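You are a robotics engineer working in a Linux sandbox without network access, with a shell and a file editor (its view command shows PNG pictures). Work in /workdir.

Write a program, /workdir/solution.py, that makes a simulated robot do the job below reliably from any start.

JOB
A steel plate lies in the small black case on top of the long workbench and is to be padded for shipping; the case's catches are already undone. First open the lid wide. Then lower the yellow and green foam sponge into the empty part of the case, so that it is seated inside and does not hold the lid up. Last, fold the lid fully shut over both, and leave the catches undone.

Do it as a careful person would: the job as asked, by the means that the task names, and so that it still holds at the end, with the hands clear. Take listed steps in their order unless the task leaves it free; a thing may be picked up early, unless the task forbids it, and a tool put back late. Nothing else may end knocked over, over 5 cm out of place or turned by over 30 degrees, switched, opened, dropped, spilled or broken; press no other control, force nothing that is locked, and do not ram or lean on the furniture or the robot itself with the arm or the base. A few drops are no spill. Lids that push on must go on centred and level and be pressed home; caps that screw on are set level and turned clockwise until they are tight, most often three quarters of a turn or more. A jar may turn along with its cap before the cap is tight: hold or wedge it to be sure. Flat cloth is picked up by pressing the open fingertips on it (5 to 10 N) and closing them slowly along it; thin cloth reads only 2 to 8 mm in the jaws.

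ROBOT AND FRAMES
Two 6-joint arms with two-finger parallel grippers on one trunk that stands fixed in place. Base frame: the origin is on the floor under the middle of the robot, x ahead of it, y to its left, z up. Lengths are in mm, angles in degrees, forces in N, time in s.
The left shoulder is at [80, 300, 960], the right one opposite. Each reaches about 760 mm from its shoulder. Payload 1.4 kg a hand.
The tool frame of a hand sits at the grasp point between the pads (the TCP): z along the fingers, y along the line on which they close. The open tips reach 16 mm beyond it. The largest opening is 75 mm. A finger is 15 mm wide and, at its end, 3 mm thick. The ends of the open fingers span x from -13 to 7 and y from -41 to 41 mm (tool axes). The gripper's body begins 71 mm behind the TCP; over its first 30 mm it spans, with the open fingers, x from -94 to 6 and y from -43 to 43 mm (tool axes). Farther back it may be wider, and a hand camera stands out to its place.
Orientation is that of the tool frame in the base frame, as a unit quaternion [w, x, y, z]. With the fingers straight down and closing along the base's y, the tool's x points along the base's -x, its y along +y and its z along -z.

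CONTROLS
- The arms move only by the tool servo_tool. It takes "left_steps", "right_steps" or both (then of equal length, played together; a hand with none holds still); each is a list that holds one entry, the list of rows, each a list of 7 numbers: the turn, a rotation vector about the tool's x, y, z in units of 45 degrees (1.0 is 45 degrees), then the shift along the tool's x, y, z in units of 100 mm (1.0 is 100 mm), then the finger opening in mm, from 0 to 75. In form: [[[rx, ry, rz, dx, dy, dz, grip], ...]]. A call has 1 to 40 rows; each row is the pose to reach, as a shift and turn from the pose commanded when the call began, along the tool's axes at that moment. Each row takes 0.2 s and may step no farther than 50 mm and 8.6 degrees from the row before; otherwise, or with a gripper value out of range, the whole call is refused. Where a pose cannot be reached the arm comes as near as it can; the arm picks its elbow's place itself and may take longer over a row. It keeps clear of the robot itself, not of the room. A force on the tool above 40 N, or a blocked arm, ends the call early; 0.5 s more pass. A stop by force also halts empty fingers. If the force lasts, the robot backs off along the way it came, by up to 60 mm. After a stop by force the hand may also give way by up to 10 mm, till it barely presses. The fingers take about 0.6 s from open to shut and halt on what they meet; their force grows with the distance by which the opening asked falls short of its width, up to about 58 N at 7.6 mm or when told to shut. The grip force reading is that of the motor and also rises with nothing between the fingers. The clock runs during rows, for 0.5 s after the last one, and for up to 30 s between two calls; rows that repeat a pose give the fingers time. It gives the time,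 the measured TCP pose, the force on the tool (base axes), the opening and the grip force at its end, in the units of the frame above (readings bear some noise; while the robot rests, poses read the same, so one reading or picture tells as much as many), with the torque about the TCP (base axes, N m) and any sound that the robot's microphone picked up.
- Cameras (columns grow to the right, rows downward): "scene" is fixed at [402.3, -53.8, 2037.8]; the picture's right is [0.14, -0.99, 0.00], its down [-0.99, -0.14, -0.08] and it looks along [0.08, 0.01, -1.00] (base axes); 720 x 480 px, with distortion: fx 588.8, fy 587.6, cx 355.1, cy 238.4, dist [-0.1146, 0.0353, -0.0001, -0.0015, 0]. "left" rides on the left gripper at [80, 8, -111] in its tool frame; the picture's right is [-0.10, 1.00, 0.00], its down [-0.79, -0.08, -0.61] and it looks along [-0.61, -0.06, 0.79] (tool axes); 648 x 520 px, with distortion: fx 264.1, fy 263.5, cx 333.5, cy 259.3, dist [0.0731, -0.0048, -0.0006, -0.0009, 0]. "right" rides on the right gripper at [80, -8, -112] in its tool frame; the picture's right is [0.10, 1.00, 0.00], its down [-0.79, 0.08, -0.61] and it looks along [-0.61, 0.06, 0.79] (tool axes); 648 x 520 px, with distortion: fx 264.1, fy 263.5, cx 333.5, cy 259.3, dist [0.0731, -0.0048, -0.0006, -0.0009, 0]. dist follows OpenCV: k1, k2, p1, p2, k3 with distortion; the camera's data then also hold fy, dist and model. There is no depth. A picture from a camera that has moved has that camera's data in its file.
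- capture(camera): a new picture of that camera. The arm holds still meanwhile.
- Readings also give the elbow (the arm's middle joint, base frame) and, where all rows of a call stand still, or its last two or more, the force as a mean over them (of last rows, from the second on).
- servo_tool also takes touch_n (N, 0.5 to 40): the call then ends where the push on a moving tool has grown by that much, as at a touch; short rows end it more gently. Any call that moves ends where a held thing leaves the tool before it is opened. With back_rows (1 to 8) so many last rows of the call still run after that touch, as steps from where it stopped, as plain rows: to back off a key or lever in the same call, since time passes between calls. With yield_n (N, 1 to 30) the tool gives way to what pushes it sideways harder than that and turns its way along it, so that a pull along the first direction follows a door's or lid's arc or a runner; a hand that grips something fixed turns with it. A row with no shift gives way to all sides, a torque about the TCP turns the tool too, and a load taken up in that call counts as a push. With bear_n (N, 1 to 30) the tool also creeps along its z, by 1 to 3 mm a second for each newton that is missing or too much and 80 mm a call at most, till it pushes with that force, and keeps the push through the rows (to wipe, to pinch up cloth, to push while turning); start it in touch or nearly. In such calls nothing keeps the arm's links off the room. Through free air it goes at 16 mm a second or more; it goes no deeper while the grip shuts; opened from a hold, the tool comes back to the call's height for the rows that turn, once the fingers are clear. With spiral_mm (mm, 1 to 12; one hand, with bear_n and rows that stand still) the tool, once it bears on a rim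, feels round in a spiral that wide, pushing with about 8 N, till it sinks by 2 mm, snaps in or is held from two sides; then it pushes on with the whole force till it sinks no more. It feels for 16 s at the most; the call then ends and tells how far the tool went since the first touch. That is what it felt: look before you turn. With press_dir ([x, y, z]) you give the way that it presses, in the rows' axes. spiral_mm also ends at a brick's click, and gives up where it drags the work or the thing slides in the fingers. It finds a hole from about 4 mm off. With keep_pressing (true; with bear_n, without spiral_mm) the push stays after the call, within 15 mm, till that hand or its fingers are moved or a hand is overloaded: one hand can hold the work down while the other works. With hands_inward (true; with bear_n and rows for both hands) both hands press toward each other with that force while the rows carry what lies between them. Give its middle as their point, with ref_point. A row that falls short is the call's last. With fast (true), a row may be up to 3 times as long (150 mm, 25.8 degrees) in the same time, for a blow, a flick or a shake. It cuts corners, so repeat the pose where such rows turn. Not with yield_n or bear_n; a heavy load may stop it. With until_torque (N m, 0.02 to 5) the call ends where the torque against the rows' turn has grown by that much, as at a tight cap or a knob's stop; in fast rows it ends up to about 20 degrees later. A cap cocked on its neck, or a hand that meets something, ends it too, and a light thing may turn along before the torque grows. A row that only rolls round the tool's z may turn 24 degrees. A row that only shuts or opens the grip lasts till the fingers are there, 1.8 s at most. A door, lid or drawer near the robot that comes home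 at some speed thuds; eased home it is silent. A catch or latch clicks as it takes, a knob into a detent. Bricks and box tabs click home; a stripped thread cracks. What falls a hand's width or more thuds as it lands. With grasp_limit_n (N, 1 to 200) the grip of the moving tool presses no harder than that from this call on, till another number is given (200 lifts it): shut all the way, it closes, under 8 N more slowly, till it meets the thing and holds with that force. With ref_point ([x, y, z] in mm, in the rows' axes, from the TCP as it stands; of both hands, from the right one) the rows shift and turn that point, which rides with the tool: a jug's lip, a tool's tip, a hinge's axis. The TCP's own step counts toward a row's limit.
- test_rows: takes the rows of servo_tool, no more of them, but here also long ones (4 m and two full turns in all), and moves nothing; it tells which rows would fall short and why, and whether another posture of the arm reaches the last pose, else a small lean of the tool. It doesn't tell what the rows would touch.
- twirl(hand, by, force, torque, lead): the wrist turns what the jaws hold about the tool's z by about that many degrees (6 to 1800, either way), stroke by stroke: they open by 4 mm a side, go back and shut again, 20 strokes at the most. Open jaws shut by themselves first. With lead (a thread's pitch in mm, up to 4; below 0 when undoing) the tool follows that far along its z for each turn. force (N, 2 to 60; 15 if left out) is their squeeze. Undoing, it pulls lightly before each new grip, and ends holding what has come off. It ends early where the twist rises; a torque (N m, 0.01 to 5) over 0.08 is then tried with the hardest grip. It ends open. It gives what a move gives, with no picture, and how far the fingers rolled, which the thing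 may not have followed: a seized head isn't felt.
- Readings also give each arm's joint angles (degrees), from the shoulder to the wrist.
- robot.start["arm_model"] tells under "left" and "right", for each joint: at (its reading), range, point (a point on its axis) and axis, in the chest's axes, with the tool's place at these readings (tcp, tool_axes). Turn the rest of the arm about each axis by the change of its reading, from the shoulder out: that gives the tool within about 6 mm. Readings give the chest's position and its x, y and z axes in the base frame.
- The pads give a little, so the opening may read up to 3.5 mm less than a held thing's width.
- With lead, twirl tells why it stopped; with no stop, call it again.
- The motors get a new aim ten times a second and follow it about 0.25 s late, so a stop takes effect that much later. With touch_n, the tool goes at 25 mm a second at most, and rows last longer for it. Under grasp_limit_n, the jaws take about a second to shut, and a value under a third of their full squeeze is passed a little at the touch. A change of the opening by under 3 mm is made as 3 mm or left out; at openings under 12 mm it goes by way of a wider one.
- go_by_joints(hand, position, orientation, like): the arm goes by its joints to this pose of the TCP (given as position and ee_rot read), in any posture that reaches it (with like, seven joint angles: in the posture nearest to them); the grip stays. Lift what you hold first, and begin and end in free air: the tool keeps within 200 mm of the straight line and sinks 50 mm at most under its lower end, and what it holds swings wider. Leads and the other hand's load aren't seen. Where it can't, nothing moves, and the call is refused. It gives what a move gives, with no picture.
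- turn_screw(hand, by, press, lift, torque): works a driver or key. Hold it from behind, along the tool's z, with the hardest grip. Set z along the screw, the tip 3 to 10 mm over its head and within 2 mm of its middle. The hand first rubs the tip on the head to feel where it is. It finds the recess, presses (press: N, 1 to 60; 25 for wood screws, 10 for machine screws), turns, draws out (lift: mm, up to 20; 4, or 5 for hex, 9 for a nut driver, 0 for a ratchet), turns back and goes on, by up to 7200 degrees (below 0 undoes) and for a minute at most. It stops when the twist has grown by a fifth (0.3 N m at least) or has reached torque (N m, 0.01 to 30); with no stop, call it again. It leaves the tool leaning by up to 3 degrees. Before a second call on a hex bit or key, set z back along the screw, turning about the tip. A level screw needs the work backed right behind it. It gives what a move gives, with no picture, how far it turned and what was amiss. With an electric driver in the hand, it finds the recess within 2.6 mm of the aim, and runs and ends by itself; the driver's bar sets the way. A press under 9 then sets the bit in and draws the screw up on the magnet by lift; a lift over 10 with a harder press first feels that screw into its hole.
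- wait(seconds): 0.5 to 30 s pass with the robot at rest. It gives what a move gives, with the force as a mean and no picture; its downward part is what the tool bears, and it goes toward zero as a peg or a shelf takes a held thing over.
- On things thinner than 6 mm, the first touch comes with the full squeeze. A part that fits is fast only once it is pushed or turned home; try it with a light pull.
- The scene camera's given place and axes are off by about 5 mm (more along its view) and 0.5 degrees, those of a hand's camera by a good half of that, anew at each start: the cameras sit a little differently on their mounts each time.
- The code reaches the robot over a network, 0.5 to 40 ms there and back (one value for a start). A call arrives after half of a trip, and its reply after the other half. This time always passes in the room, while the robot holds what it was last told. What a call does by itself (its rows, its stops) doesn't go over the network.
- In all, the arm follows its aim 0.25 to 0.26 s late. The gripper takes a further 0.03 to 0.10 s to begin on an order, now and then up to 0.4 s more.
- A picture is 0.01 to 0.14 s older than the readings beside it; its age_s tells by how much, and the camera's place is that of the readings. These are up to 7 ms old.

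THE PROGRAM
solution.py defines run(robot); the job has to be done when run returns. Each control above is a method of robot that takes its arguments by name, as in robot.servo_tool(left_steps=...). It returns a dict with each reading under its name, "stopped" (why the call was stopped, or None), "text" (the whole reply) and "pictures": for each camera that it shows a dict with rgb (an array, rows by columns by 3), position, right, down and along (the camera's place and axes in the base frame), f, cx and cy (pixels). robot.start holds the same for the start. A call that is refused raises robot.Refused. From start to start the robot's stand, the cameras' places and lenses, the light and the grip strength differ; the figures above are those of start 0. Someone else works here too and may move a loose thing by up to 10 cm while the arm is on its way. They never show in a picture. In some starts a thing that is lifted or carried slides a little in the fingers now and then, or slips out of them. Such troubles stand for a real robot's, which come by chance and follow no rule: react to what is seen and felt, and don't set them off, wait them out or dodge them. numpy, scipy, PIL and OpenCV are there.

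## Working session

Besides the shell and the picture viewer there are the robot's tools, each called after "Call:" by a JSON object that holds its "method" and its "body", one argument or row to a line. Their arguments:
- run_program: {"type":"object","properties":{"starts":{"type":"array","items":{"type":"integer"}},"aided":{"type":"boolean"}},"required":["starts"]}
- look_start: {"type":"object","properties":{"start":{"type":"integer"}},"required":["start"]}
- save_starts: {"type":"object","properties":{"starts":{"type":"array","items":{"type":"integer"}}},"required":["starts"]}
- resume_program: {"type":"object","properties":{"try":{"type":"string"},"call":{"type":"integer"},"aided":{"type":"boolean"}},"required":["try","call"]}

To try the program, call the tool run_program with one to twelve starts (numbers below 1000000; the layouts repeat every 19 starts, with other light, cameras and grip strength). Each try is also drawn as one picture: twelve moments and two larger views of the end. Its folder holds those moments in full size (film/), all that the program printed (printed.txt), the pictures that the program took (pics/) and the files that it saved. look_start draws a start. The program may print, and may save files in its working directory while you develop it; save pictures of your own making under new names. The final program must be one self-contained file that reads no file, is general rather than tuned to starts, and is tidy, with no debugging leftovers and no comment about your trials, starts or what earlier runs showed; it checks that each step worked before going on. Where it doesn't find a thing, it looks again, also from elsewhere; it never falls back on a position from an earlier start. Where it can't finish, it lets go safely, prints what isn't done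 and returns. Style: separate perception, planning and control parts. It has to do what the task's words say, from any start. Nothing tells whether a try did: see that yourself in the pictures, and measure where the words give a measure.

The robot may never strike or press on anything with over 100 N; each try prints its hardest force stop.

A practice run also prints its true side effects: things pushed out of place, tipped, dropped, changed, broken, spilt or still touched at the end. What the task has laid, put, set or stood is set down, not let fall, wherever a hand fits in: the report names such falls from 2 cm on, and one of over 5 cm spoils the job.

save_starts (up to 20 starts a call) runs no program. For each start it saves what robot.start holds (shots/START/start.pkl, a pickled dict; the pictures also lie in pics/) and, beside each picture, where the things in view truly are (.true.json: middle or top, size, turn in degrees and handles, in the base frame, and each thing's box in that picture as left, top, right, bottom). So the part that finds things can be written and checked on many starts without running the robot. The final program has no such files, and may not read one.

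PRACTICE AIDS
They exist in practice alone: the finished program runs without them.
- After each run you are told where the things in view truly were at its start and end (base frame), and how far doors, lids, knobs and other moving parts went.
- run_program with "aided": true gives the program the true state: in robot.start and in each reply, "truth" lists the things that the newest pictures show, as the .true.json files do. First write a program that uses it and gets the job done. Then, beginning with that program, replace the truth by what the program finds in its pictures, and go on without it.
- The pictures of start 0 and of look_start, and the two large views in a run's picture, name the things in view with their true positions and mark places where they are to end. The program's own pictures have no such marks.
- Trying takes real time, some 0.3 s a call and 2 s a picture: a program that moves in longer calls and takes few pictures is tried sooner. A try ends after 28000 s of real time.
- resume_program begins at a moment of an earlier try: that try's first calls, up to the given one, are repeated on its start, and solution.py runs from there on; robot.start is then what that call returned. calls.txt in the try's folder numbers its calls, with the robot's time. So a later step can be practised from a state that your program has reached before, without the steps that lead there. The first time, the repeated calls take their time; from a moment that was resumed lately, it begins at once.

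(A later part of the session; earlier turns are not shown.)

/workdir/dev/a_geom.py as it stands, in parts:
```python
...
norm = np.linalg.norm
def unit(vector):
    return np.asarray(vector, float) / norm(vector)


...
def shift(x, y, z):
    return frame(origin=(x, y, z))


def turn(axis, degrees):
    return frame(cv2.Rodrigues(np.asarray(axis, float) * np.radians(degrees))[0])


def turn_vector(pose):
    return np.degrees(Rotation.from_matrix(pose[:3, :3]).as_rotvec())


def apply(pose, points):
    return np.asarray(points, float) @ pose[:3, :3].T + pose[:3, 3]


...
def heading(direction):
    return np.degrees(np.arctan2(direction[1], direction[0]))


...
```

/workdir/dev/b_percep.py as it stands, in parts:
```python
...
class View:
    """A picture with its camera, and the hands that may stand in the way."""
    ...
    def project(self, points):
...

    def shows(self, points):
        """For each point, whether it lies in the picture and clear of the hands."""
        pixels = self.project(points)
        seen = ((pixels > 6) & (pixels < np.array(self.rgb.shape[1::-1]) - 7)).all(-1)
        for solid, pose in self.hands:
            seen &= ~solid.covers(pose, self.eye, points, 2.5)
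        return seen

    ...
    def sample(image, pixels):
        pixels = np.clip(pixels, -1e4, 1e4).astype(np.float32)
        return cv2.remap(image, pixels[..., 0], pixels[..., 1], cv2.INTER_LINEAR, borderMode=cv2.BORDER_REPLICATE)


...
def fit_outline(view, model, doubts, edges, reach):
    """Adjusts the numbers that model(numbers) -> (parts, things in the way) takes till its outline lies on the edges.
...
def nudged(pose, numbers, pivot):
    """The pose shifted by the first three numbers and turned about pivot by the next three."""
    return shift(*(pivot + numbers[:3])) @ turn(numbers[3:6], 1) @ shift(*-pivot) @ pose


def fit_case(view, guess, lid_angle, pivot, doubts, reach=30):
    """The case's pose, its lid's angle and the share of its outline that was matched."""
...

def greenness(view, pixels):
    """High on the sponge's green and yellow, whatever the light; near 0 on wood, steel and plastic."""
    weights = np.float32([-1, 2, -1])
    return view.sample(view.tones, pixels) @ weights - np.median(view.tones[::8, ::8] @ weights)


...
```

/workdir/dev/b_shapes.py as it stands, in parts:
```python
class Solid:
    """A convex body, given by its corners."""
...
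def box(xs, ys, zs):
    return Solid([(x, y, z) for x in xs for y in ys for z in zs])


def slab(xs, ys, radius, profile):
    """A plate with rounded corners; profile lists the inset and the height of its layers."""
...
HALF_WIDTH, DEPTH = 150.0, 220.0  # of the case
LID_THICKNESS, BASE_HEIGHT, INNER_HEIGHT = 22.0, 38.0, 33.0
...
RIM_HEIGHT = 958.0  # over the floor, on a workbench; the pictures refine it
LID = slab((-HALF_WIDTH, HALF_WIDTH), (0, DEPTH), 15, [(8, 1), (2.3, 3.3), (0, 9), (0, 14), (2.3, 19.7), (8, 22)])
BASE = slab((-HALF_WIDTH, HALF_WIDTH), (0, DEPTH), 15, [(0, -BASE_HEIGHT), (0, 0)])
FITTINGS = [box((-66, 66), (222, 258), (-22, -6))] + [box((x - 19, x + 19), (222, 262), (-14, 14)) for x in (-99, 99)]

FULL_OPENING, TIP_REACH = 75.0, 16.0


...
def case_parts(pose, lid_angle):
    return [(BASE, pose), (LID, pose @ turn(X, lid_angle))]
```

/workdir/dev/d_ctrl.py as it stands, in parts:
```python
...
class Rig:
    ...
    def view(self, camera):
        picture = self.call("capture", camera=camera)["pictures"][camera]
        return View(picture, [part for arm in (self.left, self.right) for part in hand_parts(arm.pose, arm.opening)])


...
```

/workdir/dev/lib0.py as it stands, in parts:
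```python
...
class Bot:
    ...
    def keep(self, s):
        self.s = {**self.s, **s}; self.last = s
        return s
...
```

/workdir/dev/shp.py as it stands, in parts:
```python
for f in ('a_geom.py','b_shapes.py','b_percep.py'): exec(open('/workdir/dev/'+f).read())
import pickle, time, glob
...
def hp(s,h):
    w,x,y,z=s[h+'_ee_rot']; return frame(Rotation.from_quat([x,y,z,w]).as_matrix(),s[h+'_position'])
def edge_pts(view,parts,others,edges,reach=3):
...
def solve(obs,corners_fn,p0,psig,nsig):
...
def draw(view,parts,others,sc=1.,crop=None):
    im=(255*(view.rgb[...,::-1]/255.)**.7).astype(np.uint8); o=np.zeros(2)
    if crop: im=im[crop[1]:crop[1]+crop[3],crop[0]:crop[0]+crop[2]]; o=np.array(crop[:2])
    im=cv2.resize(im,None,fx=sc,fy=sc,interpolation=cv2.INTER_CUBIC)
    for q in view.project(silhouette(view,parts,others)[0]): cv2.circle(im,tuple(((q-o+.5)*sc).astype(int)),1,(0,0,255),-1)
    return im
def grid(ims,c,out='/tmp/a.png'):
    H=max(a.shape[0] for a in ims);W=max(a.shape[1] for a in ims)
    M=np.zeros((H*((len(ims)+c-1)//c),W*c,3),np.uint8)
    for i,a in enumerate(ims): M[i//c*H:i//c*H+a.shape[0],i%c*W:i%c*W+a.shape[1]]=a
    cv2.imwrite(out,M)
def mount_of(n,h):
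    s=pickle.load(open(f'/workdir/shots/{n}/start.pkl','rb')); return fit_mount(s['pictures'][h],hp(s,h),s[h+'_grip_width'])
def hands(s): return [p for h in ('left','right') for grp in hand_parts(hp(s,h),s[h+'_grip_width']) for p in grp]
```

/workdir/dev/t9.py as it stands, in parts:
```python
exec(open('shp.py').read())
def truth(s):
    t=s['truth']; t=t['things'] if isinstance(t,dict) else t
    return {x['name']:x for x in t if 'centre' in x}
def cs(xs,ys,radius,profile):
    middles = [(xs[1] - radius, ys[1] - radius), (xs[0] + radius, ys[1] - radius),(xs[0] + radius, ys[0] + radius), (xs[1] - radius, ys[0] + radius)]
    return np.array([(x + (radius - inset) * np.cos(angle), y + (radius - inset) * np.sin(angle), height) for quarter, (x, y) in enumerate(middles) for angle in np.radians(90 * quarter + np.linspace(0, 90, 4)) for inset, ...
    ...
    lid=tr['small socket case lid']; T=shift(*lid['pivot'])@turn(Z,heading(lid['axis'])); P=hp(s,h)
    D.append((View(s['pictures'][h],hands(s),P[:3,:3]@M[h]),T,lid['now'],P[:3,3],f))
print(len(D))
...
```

```bash
cd /workdir/dev; python3 - <<'EOF'
s=open('b_shapes.py').read()
a=s.index('LID = slab'); b=s.index('FITTINGS =')
s=s[:a]+'''LID = slab((-HALF_WIDTH, HALF_WIDTH), (0.5, DEPTH - 0.5), 14.5,
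           [(8, 2.3), (2.3, 4.6), (0, 10.3), (0, 13.5), (2.6, 19.9), (9, 22.5)])
BASE = slab((-HALF_WIDTH, HALF_WIDTH), (1, DEPTH - 1), 19.5, [(3, -BASE_HEIGHT), (0, 3 - BASE_HEIGHT), (0, 0)])
'''+s[b:]
open('b_shapes.py','w').write(s)
EOF
cat > t10.py <<'EOF'
exec(open('shp.py').read())
src=open('t9.py').read(); exec(src[src.index('def truth'):src.index('names=')])
names='hl hw rc z0 z1 rt rb'.split()
def shape(p):
    hl,hw,rc,z0,z1,rt,rb=p; k=.293
    return cs((-hl,hl),(-hw,hw),rc,[(rb,z0),(k*rb,z0+k*rb),(0,z0+rb),(0,z1-rt),(k*rt,z1-k*rt),(rt,z1)])
p=np.array([45,30,10,-16,16,2,2.]); psig=np.array([.3,.3,5,1,1,2,2])
M={h:mount_of(0,h)[0] for h in ('left','right')}
D=[]
for f in sorted(glob.glob('../runs/01*/snap*left.pkl')+glob.glob('../runs/002*/snap*left.pkl')):
    s=pickle.load(open(f,'rb')); h=f.split('_')[-1][:-4]
    P=hp(s,h)
    D.append((View(s['pictures'][h],hands(s),P[:3,:3]@M[h]),shift(470,140,936),0,P[:3,3],f))
for it in range(3):
    obs=[];ms=[];keep=[]
    B=Solid(shape(p))
    for v,T,a,piv,f in D:
        def model(n): return [(B,nudged(T,n,piv))],[]
        n,m=fit_outline(v,model,(10,10,10,4,4,4),sponge_edges,40); ms.append(m)
        if m<.5: continue
        rays,uv,own,_=edge_pts(v,*model(n),sponge_edges,5 if it<1 else 3)
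        obs.append((v,rays,own,(T,a,piv),n)); keep.append((v,T,a,piv,f))
    print(np.array(ms))
    p,N=solve(obs,lambda p,ctx,n:[apply(nudged(ctx[0],n,ctx[2]),shape(p))],p,psig,np.array([10,10,10,4,4,4.]))
    print(dict(zip(names,p.round(1).tolist())))
for k,n in zip(keep,N): print(k[4][8:],k[2],n)
grid([draw(k[0],[(Solid(shape(p)),nudged(k[1],n,k[3]))],[],1.3,(150,0,498,330)) for k,n in list(zip(keep,N))[-6:]],3)
EOF
time python3 t10.py
```

```text
[0.   0.94 0.92 0.7  0.79 0.   0.82 0.   0.   0.86 0.   0.7  0.68 0.76 0.76 0.   0.86]
cost 19.6 n 488
{'hl': 45.0, 'hw': 30.2, 'rc': 6.8, 'z0': -16.0, 'z1': 16.7, 'rt': 0.7, 'rb': 2.0}Traceback (most recent call last):
  File "/workdir/dev/t10.py", line 21, in <module>
    rays,uv,own,_=edge_pts(v,*model(n),sponge_edges,5 if it<1 else 3)
                  ~~~~~~~~^^^^^^^^^^^^^^^^^^^^^^^^^^^^^^^^^^^^^^^^^^^
  File "<string>", line 17, in edge_pts
cv2.error: OpenCV(4.12.0) /io/opencv/modules/calib3d/src/undistort.dispatch.cpp:347: error: (-215:Assertion failed) CV_IS_MAT(_src) && CV_IS_MAT(_dst) && (_src->rows == 1 || _src->cols == 1) && (_dst->rows == 1 || _dst->cols == 1) && _src->cols + _src->rows - 1 == _dst->rows + _dst->cols - 1 && (CV_MAT_TYPE(_src->type) == CV_32FC2 || CV_MAT_TYPE(_src->type) == CV_64FC2) && (CV_MAT_TYPE(_dst->type) == CV_32FC2 || CV_MAT_TYPE(_dst->type) == CV_64FC2) in function 'cvUndistortPointsInternal'


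real	0m4.123s
user	0m5.412s
sys	0m0.176s
```

View /tmp/a.png

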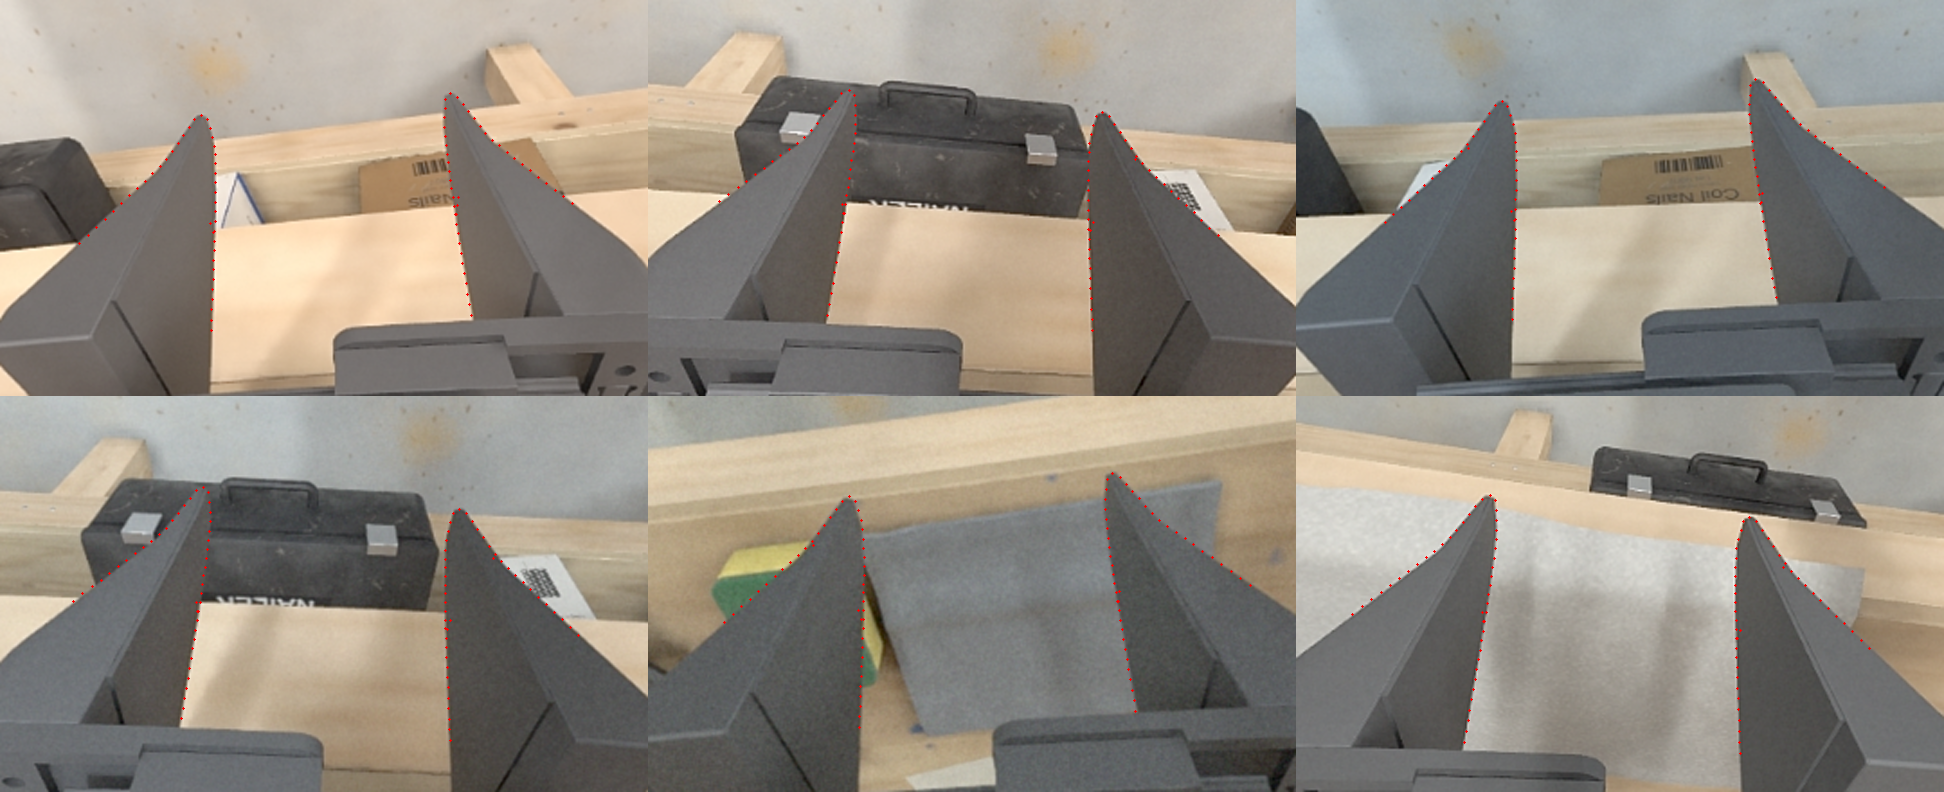

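```bash
cd /workdir/dev; sed -i 's/        if m<.5: continue/        if m<.6 or len(silhouette(v,*model(n))[0])<30: continue/; s/for it in range(3)/for it in range(2)/' t10.py; cat >> t10.py <<'EOF'
ims=[]
for k,n in list(zip(keep,N))[-4:]:
    ims.append(draw(k[0],[(Solid(shape(p)),nudged(k[1],n,k[3]))],[],1,(150,0,498,330)))
for k,n in list(zip(keep,N))[-4:]:
    g=greenness(k[0],np.dstack(np.meshgrid(np.arange(150,648.),np.arange(330.))))
    ims.append(cv2.cvtColor(np.clip((g+.2)*200,0,255).astype(np.uint8),8))
grid(ims,4)
EOF
python3 t10.py
```

```text
[0.   0.94 0.92 0.7  0.79 0.   0.82 0.   0.   0.86 0.   0.7  0.68 0.76 0.76 0.   0.86]
cost 19.6 n 488
{'hl': 45.0, 'hw': 30.2, 'rc': 6.8, 'z0': -16.0, 'z1': 16.7, 'rt': 0.7, 'rb': 2.0}
[0.   1.   1.   0.76 0.87 0.   0.8  0.   0.   0.87 0.85 0.94 0.9  0.86 0.78 0.   0.86]
cost 17.9 n 527
{'hl': 45.1, 'hw': 30.5, 'rc': 6.6, 'z0': -15.9, 'z1': 17.5, 'rt': 0.2, 'rb': 2.0}
002_start0/snap03_left.pkl 0 [-0.69 -4.18  7.12 -1.8  -0.12  1.78]
002_start0/snap04_left.pkl 0 [-0.71 -3.07  6.82 -1.94 -0.25  1.96]
010_start0/snap01_left.pkl 0 [ 3.11 -5.96  4.27 -0.93 -0.89  2.53]
010_start0/snap02_left.pkl 0 [ 2.83 -5.36  2.24 -2.6  -1.33  1.3 ]
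011_start0/snap01_left.pkl 0 [ 3.37 -3.42  2.89 -1.73 -0.4   1.93]
012_start0/snap006_left.pkl 0 [ 2.65 -4.66  3.67 -2.99 -0.61  0.9 ]
012_start0/snap026_left.pkl 0 [-0.96 -3.55 12.71 -1.02  1.39  1.9 ]
012_start0/snap037_left.pkl 0 [-1.02 -3.54 12.75 -1.06  1.38  1.87]
013_start0/snap002_left.pkl 0 [-2.52 -4.33 10.41 -2.74 -1.95  2.68]
013_start0/snap008_left.pkl 0 [-0.47 -0.86 11.27 -3.97  1.34  0.37]
013_start0/snap016_left.pkl 0 [ 0.15 -2.13  9.34 -3.53  0.34  1.21]
```

View /tmp/a.png

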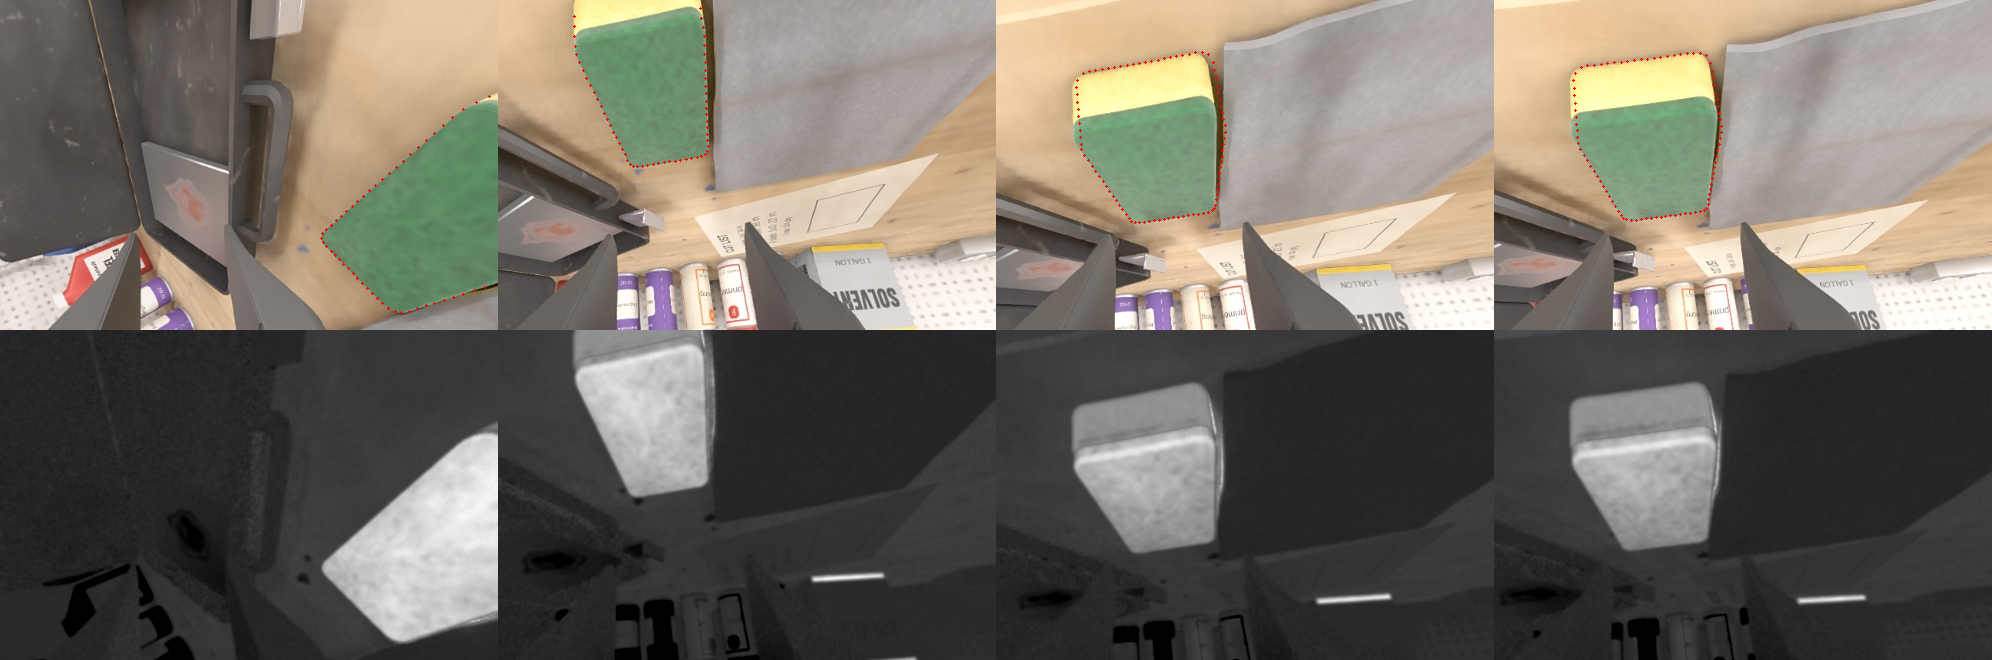

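```bash
cd /workdir/dev; python3 - <<'EOF'
s=open('b_percep.py').read()
a=s.index('def greenness')
s=s[:a]+'''def sponge_colour(view):
    """A map that is about 1 on the sponge's green and yellow and about 0 on wood, steel, plastic and shadow."""
    rgb = cv2.GaussianBlur(view.rgb.astype(np.float32), (0, 0), 0.7)
    usual = np.exp(np.median(view.tones[::6, ::6] - view.tones[::6, ::6, 1:2], axis=(0, 1)))
    excess = 2 * rgb[..., 1] - (rgb[..., 0] + rgb[..., 2]) * 2 / (usual[0] + usual[2])
    return excess / np.percentile(rgb[::6, ::6, 1], 80) * 2
'''
open('b_percep.py','w').write(s)
EOF
cat > t11.py <<'EOF'
exec(open('shp.py').read())
ims=[]
for f,cam in [('../runs/013_start0/snap008_left.pkl','left'),('../runs/013_start0/snap003_scene.pkl','scene')]+[(f'../shots/{n}/start.pkl',c) for n,c in ((4,'scene'),(6,'scene'),(5,'scene'),(2,'left'),(5,'left'),(8,'left'),(11,'left'),(13,'left'),(14,'left'),(16,'left'))]:
    s=pickle.load(open(f,'rb')); v=View(s['pictures'][cam]); g=sponge_colour(v)
    ims.append(cv2.resize(np.hstack([v.rgb[...,::-1],cv2.applyColorMap(np.clip((g+.25)*160,0,255).astype(np.uint8),cv2.COLORMAP_TURBO)]),None,fx=.46,fy=.46,interpolation=cv2.INTER_AREA))
grid(ims,3)
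EOF
python3 t11.py
```

```text
(no output)
```

View /tmp/a.png

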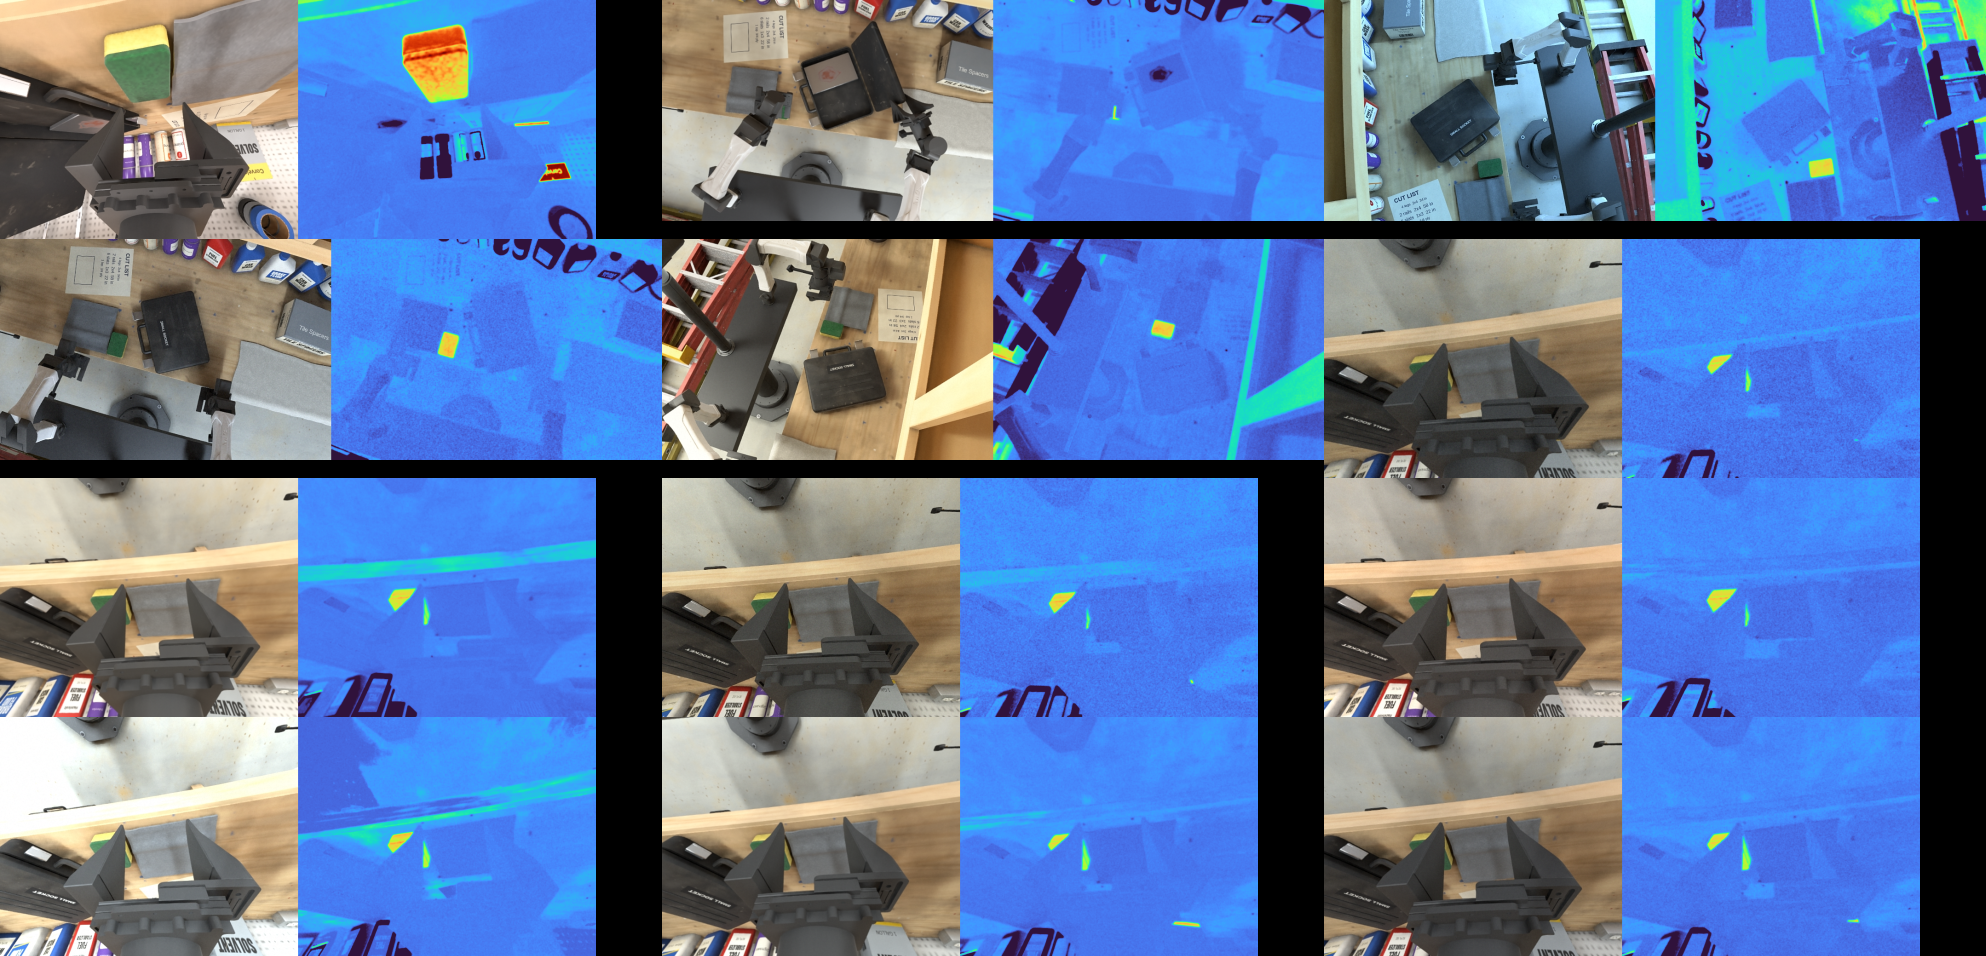

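```bash
cd /workdir/dev; python3 - <<'EOF'
s=open('b_shapes.py').read()
s=s.replace('''
FULL_OPENING,''','''WALL = 5.0
WALLS = ([box((x, x + WALL), (0, DEPTH), (-BASE_HEIGHT, 0)) for x in (-HALF_WIDTH, HALF_WIDTH - WALL)]
         + [box((-HALF_WIDTH, HALF_WIDTH), (y, y + WALL), (-BASE_HEIGHT, 0)) for y in (0, DEPTH - WALL)])

SPONGE_HALF = np.array([45.0, 30.0, 16.0])
SPONGE = slab((-45, 45), (-30, 30), 7, [(2, -16), (0, -14), (0, 16.5)])

FULL_OPENING,''')
open('b_shapes.py','w').write(s)
s=open('b_percep.py').read()
a=s.index('def sponge_colour')
s=s[:a]+'''def top_view(view, image, pose, xs, ys):
    """The image resampled on a grid in the x-y plane of pose; rows go with y."""
    return view.sample(image, view.project(apply(pose, np.dstack(np.broadcast_arrays(xs, ys[:, None], 0.0)))))


def find_case(view):
    """The pose of the shut case in a picture from above, or None: a black rectangle with a handle on one side."""
    pitch, grey = 4.0, view.tones.mean(2)
    xs, ys = np.arange(100, 1000, pitch), np.arange(-700, 700, pitch)
    bench = top_view(view, grey, shift(0, 0, RIM_HEIGHT + LID_THICKNESS / 2), xs, ys)
    bench = np.clip(bench, *np.percentile(bench, (10, 60)))
    grid = np.dstack(np.broadcast_arrays(*np.ogrid[-220:221:pitch, -220:221:pitch][::-1], 0.0))
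    candidates = []
    for yaw in range(0, 180, 5):
        beyond = (abs(apply(turn(Z, -yaw), grid))[..., :2] - (HALF_WIDTH, DEPTH / 2)).max(2)
        inside, ring = beyond < -4, (beyond > 4) & (beyond < 24)
        score = cv2.filter2D(bench, -1, np.float32(ring / ring.sum() - inside / inside.sum()))
        row, column = np.unravel_index(score.argmax(), score.shape)
        candidates.append((score.max(), xs[column], ys[row], yaw))
    _, x, y, yaw = max(candidates)

    sides = [shift(x, y, RIM_HEIGHT) @ turn(Z, yaw + flip) @ shift(0, -DEPTH / 2, 0) for flip in (0, 180)]
    bars = [top_view(view, grey, side @ shift(0, 0, -14), np.arange(-45, 46, 5), np.arange(236, 262, 2)) for side in sides]
    guess = min(zip(sides, bars), key=lambda pair: pair[1].mean(1).min())[0]
    return follow_case(view, guess, 0.0)


def follow_case(view, guess, lid_angle):
    """The pose of the case, standing level near guess, in a picture from above, or None."""
    middle = apply(guess, (0, DEPTH / 2, 0))
    case, _, matched = fit_case(view, guess, lid_angle, middle, (15, 15, 1, 0.01, 0.01, 4, 0.01), 12)
    return case if matched > 0.6 else None


def empty_span(view, case):
    """From where to where along the hinge the open case shows its black floor rather than the plate, or None."""
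    xs = np.arange(WALL - HALF_WIDTH, HALF_WIDTH - WALL + 1, 2)
    floor = top_view(view, view.tones.mean(2), case @ shift(0, 0, -21), xs, np.arange(50, 180, 4))
    profile = np.median(floor, 0)
    steps = [(profile[i:i + 45].mean() - profile[i - 45:i].mean(), i) for i in range(45, len(xs) - 45)]
    rise, edge = max(steps, key=lambda step: abs(step[0]))
    if abs(rise) < 0.15:
        return None
    return (xs[0], xs[edge]) if rise > 0 else (xs[edge], xs[-1])


def sponge_colour(view):
    """A map that is about 1 on the sponge's green and yellow and about 0 on wood, steel, plastic and shadow."""
    rgb = cv2.GaussianBlur(view.rgb.astype(np.float32), (0, 0), 0.7)
    cast = np.exp(np.median(view.tones[::6, ::6] - view.tones[::6, ::6, 1:2], axis=(0, 1)))
    excess = 2 * rgb[..., 1] - (rgb[..., 0] + rgb[..., 2]) * 2 / (cast[0] + cast[2])
    return np.float32(2.4 * excess / max(np.percentile(rgb[::6, ::6, 1], 80), 90))


def fit_sponge(view, guess, doubts, others=(), reach=20):
    """The sponge's pose and the share of its outline that was matched."""
    colour = np.clip(sponge_colour(view), 0, 0.8)

    def edges(_, pixels):
        level = view.sample(colour, pixels)
        return np.maximum(level[:, :-6] - level[:, 6:], 0)

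    def model(numbers):
        return [(SPONGE, nudged(guess, numbers, guess[:3, 3]))], list(others)

    numbers, matched = fit_outline(view, model, doubts, edges, reach)
    return nudged(guess, numbers, guess[:3, 3]), matched


def sponge_guesses(view, height, near, within):
    """Poses of a sponge, lying flat with its middle at this height, that cover a patch of its colour; best first."""
    count, patches, stats, middles = cv2.connectedComponentsWithStats(np.uint8(sponge_colour(view) > 0.5))
    guesses = []
    for index in range(1, count):
        ray = view.ray(middles[index])
        if stats[index, cv2.CC_STAT_AREA] < 150 or ray[2] > -0.1:
            continue
        middle = view.eye + ray * (height - view.eye[2]) / ray[2]
        if norm(middle[:2] - near[:2]) > within:
            continue
        for yaw in range(0, 180, 15):
            pose = shift(*middle) @ turn(Z, yaw)
            drawn = view.draw(SPONGE, pose)
            pose = shift(*middle - view.meets(np.argwhere(drawn).mean(0)[::-1], height)) @ pose
            drawn = view.draw(SPONGE, pose)
            guesses.append(((drawn & (patches == index)).sum() / (drawn | (patches == index)).sum(), pose))
    return sorted(guesses, key=lambda guess: -guess[0])
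'''
s=s.replace('''    def shows(self''','''    def ray(self, pixel):
        matrix = np.array([[self.focal[0], 0, self.centre[0]], [0, self.focal[1], self.centre[1]], [0, 0, 1]])
        x, y = cv2.undistortPoints(np.array([[pixel]], float), matrix, self.distortion)[0, 0]
        return self.pose[:3, :3] @ unit((x, y, 1))

    def meets(self, pixel, height):
        """Where the line of sight through a pixel comes to this height."""
        ray = self.ray(pixel)
        return self.eye + ray * (height - self.eye[2]) / ray[2]

    def draw(self, solid, pose):
        mask = np.zeros(self.rgb.shape[:2], np.uint8)
        corners = np.clip(self.project(apply(pose, solid.corners)), -3000, 3000)
        return cv2.fillConvexPoly(mask, cv2.convexHull(np.int32(corners.round())), 1) > 0

    def shows(self''')
open('b_percep.py','w').write(s)
EOF
cat > t12.py <<'EOF'
exec(open('shp.py').read())
src=open('t9.py').read(); 
import json
for n in range(19):
    s=pickle.load(open(f'../shots/{n}/start.pkl','rb')); v=View(s['pictures']['scene'],hands(s))
    t=json.load(open(glob.glob(f'../shots/{n}/pics/*scene.true.json')[0])); t=t['things'] if isinstance(t,dict) else t
    tr={x['name']:x for x in t if 'centre' in x}; lid=tr['small socket case lid']; T=shift(*lid['pivot'])@turn(Z,heading(lid['axis']))
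    t0=time.time(); C=find_case(v); t1=time.time()
    m=fit_case(v,C,0,C[:3,3],(1e-3,)*7,2)[2]
    g=sponge_guesses(v,936,np.array([500,100.]),450); S,ms=fit_sponge(v,g[0][1],(10,10,1,.01,.01,10),reach=6); t2=time.time()
    print(n,apply(C,[0,110,0])-apply(T,[0,110,0]),round(heading(C[:3,0])-heading(T[:3,0]),1),round(m,2),'| sp',round(g[0][0],2),round(ms,2),S[:3,3]-tr['sponge']['centre'],round(heading(S[:3,0]),1),round(t1-t0,2),round(t2-t1,2))
s=pickle.load(open('../runs/012_start0/snap038_scene.pkl','rb')); v=View(s['pictures']['scene'],hands(s))
T=shift(632,-167,958)@turn(Z,28); C=follow_case(v,T,105); print(C[:3,3],empty_span(v,C))
for f in ('002','008','016'):
    s=pickle.load(open(f'../runs/013_start0/snap{f}_left.pkl','rb')); v=View(s['pictures']['left'],hands(s),hp(s,'left')[:3,:3]@mount_of(0,'left')[0])
    g=sponge_guesses(v,936,np.array([500,100.]),200); S,ms=fit_sponge(v,g[0][1],(15,15,15,4,4,10),reach=25)
    print(round(g[0][0],2),g[0][1][:3,3],round(ms,2),S[:3,3],turn_vector(S))
EOF
python3 t12.py
```

```text
Traceback (most recent call last):
  File "/workdir/dev/t12.py", line 9, in <module>
    m=fit_case(v,C,0,C[:3,3],(1e-3,)*7,2)[2]
                     ~^^^^^^
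TypeError: 'NoneType' object is not subscriptable
```

```bash
cd /workdir/dev; cat > t13.py <<'EOF'
exec(open('shp.py').read())
_f=follow_case
def follow_case(view,guess,a):
    middle = apply(guess, (0, DEPTH / 2, 0))
    case, _, matched = fit_case(view, guess, a, middle, (15, 15, 1, 0.01, 0.01, 4, 0.01), 12)
    print(guess[:3,3],heading(guess[:3,0]),case[:3,3],heading(case[:3,0]),matched); ims.append(draw(view,case_parts(case,a),[],1)); return case
ims=[]
for n in (0,1,4,5):
    s=pickle.load(open(f'../shots/{n}/start.pkl','rb')); v=View(s['pictures']['scene'],hands(s)); find_case(v)
grid(ims,2)
EOF
python3 t13.py
```

```text
[210. 212. 958.] 90.0 [198.64 212.97 958.01] 89.93633666107517 0.5909090909090909
[213.58 206.41 958.  ] 85.0 [193.48 212.44 958.01] 89.48588086538751 0.5375
[ 639.   -219.26  958.  ] 29.999999999999996 [ 633.92 -221.09  958.12] 28.40281873075853 1.0
[210. 232. 958.] 90.0 [201.76 231.6  958.02] 90.4053466316349 0.5540540540540541
```

```bash
cd /workdir/dev; python3 - <<'EOF'
s=open('b_percep.py').read()
a=s.index('    bench = np.clip(bench'); b=s.index('        row, column = np.unravel')
s=s[:a]+'''    grid = np.dstack(np.broadcast_arrays(*np.ogrid[-220:221:pitch, -220:221:pitch][::-1], 0.0))
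    candidates = []
    for yaw in range(0, 180, 5):
        local = apply(turn(Z, -yaw), grid)[..., :2]
        beyond = abs(local) - (HALF_WIDTH, DEPTH / 2)
        contrasts = []
        for axis, sign in ((0, -1), (0, 1), (1, -1), (1, 1)):
            band = (beyond[..., 1 - axis] < -10) & (sign * local[..., axis] > 0) & (abs(beyond[..., axis]) < 24)
            outer, inner = band & (beyond[..., axis] > 2), band & (beyond[..., axis] < -2)
            contrasts.append(cv2.filter2D(bench, -1, np.float32(outer / outer.sum() - inner / inner.sum())))
        score = np.min(contrasts, 0) + 0.5 * np.mean(contrasts, 0)
'''+s[b:]
open('b_percep.py','w').write(s)
EOF
python3 t12.py
```

```text
0 [ 6.59 -1.8  -0.23] -0.4 0.89 | sp 0.97 1.0 [ 8.18 -1.91  0.03] 0.1 0.75 0.09
1 [ 4.03 -5.19 -0.05] -0.2 0.98 | sp 0.97 0.96 [ 2.7  -4.33  0.02] 1.2 0.67 0.09
2 [ 1.62  0.21 -0.03] -0.2 0.95 | sp 0.97 1.0 [3.03 1.6  0.02] 0.4 0.69 0.1
3 [2.24 9.84 0.02] -0.5 0.98 | sp 0.96 1.0 [ 1.77 10.44  0.01] -1.4 0.67 0.09
4 [ 1.35 -4.21  0.14] 0.3 1.0 | sp 0.95 0.65 [-0.59 -4.56  0.01] -0.5 0.67 0.09Traceback (most recent call last):
  File "/workdir/dev/t12.py", line 9, in <module>
    m=fit_case(v,C,0,C[:3,3],(1e-3,)*7,2)[2]
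                     ~^^^^^^
TypeError: 'NoneType' object is not subscriptable
```

```bash
cd /workdir/dev; sed -i 's/for n in (0,1,4,5)/for n in (5,11)/' t13.py; python3 t13.py
```

```text
[389.58 474.41 958.  ] 85.0 [391.2  482.44 958.04] 84.57144184126933 0.23214285714285715
[444. 506. 958.] 180.0 [447.05 501.43 957.98] -179.6141839650156 0.421875
```

View /tmp/a.png

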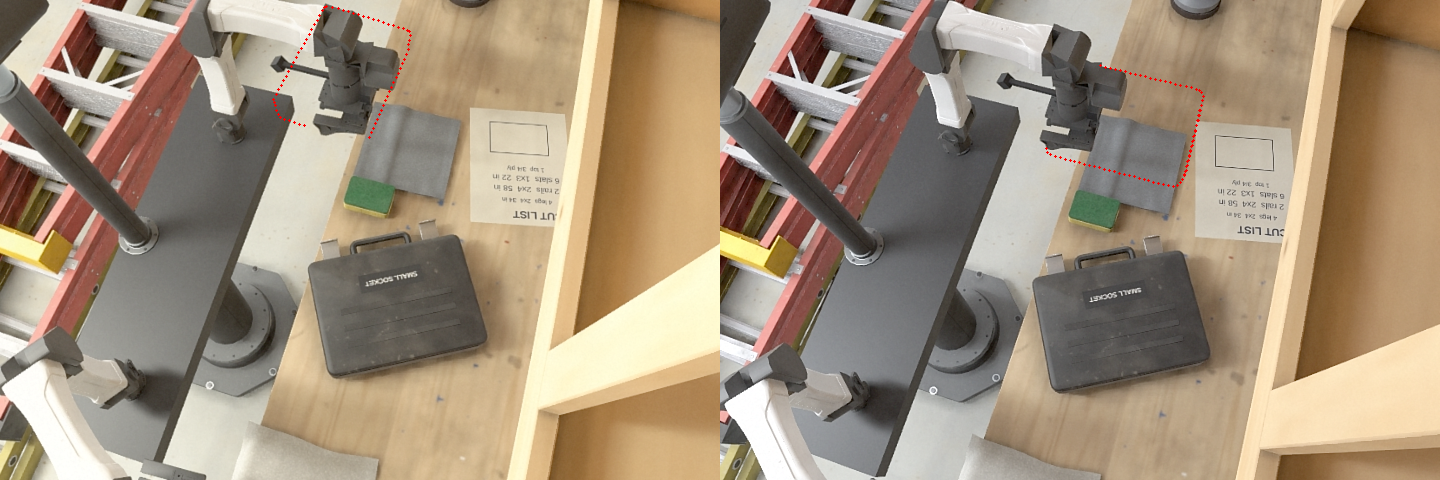

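```bash
cd /workdir/dev; cat > t14.py <<'EOF'
exec(open('shp.py').read())
s=pickle.load(open(f'../shots/5/start.pkl','rb')); view=View(s['pictures']['scene'],hands(s))
pitch, grey = 4.0, view.tones.mean(2)
xs, ys = np.arange(100, 1000, pitch), np.arange(-700, 700, pitch)
bench = top_view(view, grey, shift(0, 0, RIM_HEIGHT + LID_THICKNESS / 2), xs, ys)
im=cv2.cvtColor(np.uint8(np.clip((bench-3.5)*120,0,255)),8)
T=shift(582,-117,958)@turn(Z,28)
for p in apply(T,[(x,y,0) for x in (-150,150) for y in (0,220)]): cv2.circle(im,(int((p[0]-100)/4),int((p[1]+700)/4)),1,(0,0,255))
cv2.imwrite('/tmp/a.png',np.hstack([cv2.resize(im,None,fx=2,fy=2),cv2.copyMakeBorder(draw(view,case_parts(T,0),[],1),0,220,0,0,0)]))
print({k:v for k,v in s['pictures']['scene'].items() if k!='rgb'})
EOF
python3 t14.py; grep -o '"name": "small socket case lid"[^}]*' ../shots/5/pics/*scene.true.json | head -3; python3 -c "
import json,glob
for n in range(19):
    t=json.load(open(glob.glob(f'/workdir/shots/{n}/pics/*scene.true.json')[0])); t=t['things'] if isinstance(t,dict) else t
    print(n,[(x['pivot'],x['axis']) for x in t if x['name']=='small socket case lid'])"
```

```text
{'position': array([ 543.9, -312.5, 2037.6]), 'right': array([0.96, 0.28, 0.  ]), 'down': array([ 0.26, -0.89, -0.37]), 'along': array([-0.1 ,  0.36, -0.93]), 'f': 588.8, 'cx': 355.1, 'cy': 238.4, 'fy': 587.6, 'dist': array([-0.11,  0.04, -0.  , -0.  ,  0.  ]), 'model': 'radial', 'age_s': 0.129}
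"name": "small socket case lid", "centre": [530.0, -20.0, 969.0], "handles": [[478.0, 77.0, 969.0]], "moves": "turns", "axis": [0.88, 0.47, 0.0], "pivot": [582.0, -117.0, 958.0], "now": -0.0, "shut_open": [0.0, 105.0], "box": [308, 234, 488, 376]
0 [([632.0, -167.0, 958.0], [0.88, 0.47, 0.0])]
1 [([632.0, -217.0, 958.0], [0.88, 0.47, 0.0])]
2 [([582.0, -117.0, 958.0], [0.88, 0.47, 0.0])]
3 [([632.0, -167.0, 958.0], [0.88, 0.47, 0.0])]
4 [([632.0, -217.0, 958.0], [0.88, 0.47, 0.0])]
5 [([582.0, -117.0, 958.0], [0.88, 0.47, 0.0])]
6 [([632.0, -167.0, 958.0], [0.88, 0.47, 0.0])]
7 [([632.0, -217.0, 958.0], [0.88, 0.47, 0.0])]
8 [([582.0, -117.0, 958.0], [0.88, 0.47, 0.0])]
9 [([632.0, -167.0, 958.0], [0.88, 0.47, 0.0])]
10 [([632.0, -217.0, 958.0], [0.88, 0.47, 0.0])]
11 [([582.0, -117.0, 958.0], [0.88, 0.47, 0.0])]
12 [([632.0, -217.0, 958.0], [0.88, 0.47, 0.0])]
13 [([582.0, -117.0, 958.0], [0.88, 0.47, 0.0])]
14 [([582.0, -117.0, 958.0], [0.88, 0.47, 0.0])]
15 [([582.0, -117.0, 958.0], [0.88, 0.47, 0.0])]
16 [([582.0, -117.0, 958.0], [0.88, 0.47, 0.0])]
17 [([582.0, -117.0, 958.0], [0.88, 0.47, 0.0])]
18 [([582.0, -117.0, 958.0], [0.88, 0.47, 0.0])]
```

View /tmp/a.png

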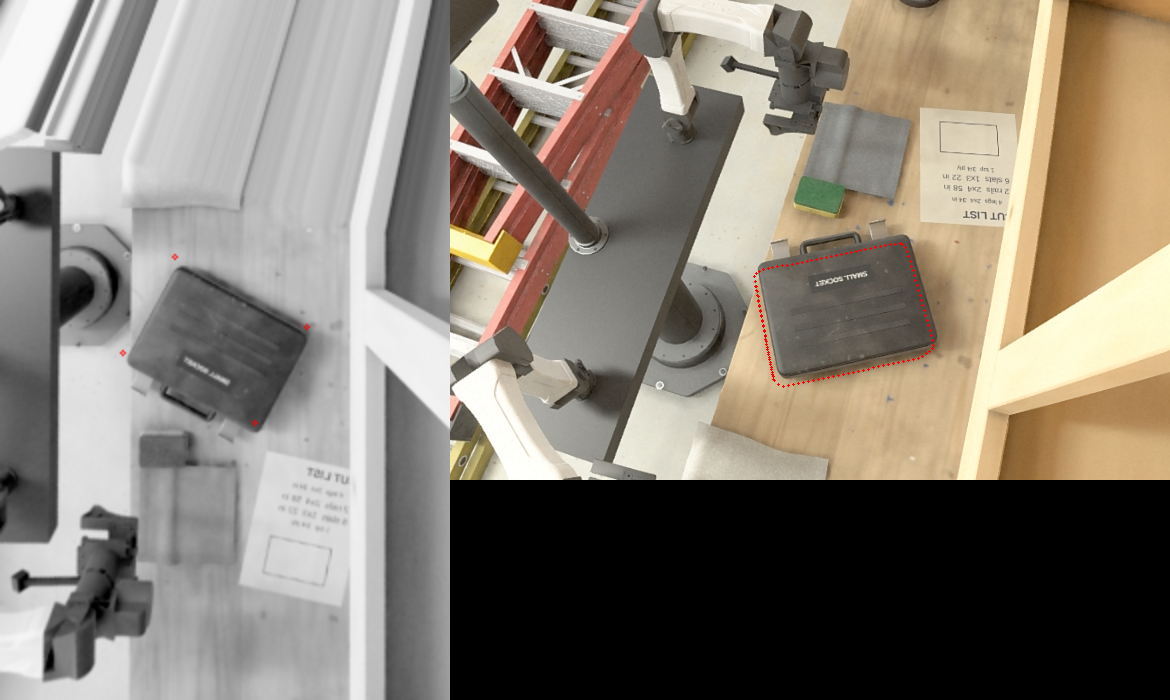

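```bash
cd /workdir/dev; sed -n '/^def find_case/,/^def follow_case/p' b_percep.py; cat >> t14.py <<'EOF'
grid_ = np.dstack(np.broadcast_arrays(*np.ogrid[-220:221:pitch, -220:221:pitch][::-1], 0.0))
for yaw in (25,30,85):
    local = apply(turn(Z, -yaw), grid_)[..., :2]
    beyond = abs(local) - (HALF_WIDTH, DEPTH / 2)
    contrasts = []
    for axis, sign in ((0, -1), (0, 1), (1, -1), (1, 1)):
        band = (beyond[..., 1 - axis] < -10) & (sign * local[..., axis] > 0) & (abs(beyond[..., axis]) < 24)
        outer, inner = band & (beyond[..., axis] > 2), band & (beyond[..., axis] < -2)
        contrasts.append(cv2.filter2D(bench, -1, np.float32(outer / outer.sum() - inner / inner.sum())))
    score = np.min(contrasts, 0) + 0.5 * np.mean(contrasts, 0)
    r,c=np.unravel_index(score.argmax(),score.shape); print(yaw,xs[c],ys[r],score.max(),np.array(contrasts)[:,r,c])
EOF
python3 t14.py | tail -3
```

```text
def find_case(view):
    """The pose of the shut case in a picture from above, or None: a black rectangle with a handle on one side."""
    pitch, grey = 4.0, view.tones.mean(2)
    xs, ys = np.arange(100, 1000, pitch), np.arange(-700, 700, pitch)
    bench = top_view(view, grey, shift(0, 0, RIM_HEIGHT + LID_THICKNESS / 2), xs, ys)
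    grid = np.dstack(np.broadcast_arrays(*np.ogrid[-220:221:pitch, -220:221:pitch][::-1], 0.0))
    candidates = []
    for yaw in range(0, 180, 5):
        local = apply(turn(Z, -yaw), grid)[..., :2]
        beyond = abs(local) - (HALF_WIDTH, DEPTH / 2)
        contrasts = []
        for axis, sign in ((0, -1), (0, 1), (1, -1), (1, 1)):
            band = (beyond[..., 1 - axis] < -10) & (sign * local[..., axis] > 0) & (abs(beyond[..., axis]) < 24)
            outer, inner = band & (beyond[..., axis] > 2), band & (beyond[..., axis] < -2)
            contrasts.append(cv2.filter2D(bench, -1, np.float32(outer / outer.sum() - inner / inner.sum())))
        score = np.min(contrasts, 0) + 0.5 * np.mean(contrasts, 0)
        row, column = np.unravel_index(score.argmax(), score.shape)
        candidates.append((score.max(), xs[column], ys[row], yaw))
    _, x, y, yaw = max(candidates)

    sides = [shift(x, y, RIM_HEIGHT) @ turn(Z, yaw + flip) @ shift(0, -DEPTH / 2, 0) for flip in (0, 180)]
    bars = [top_view(view, grey, side @ shift(0, 0, -14), np.arange(-45, 46, 5), np.arange(236, 262, 2)) for side in sides]
    guess = min(zip(sides, bars), key=lambda pair: pair[1].mean(1).min())[0]
    return follow_case(view, guess, 0.0)


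def follow_case(view, guess, lid_angle):
25 536.0 -8.0 0.41347566 [0.51 0.45 0.44 0.21]
30 540.0 -8.0 0.40994918 [0.52 0.5  0.54 0.19]
85 280.0 484.0 0.43063116 [0.32 0.27 0.38 0.29]
```

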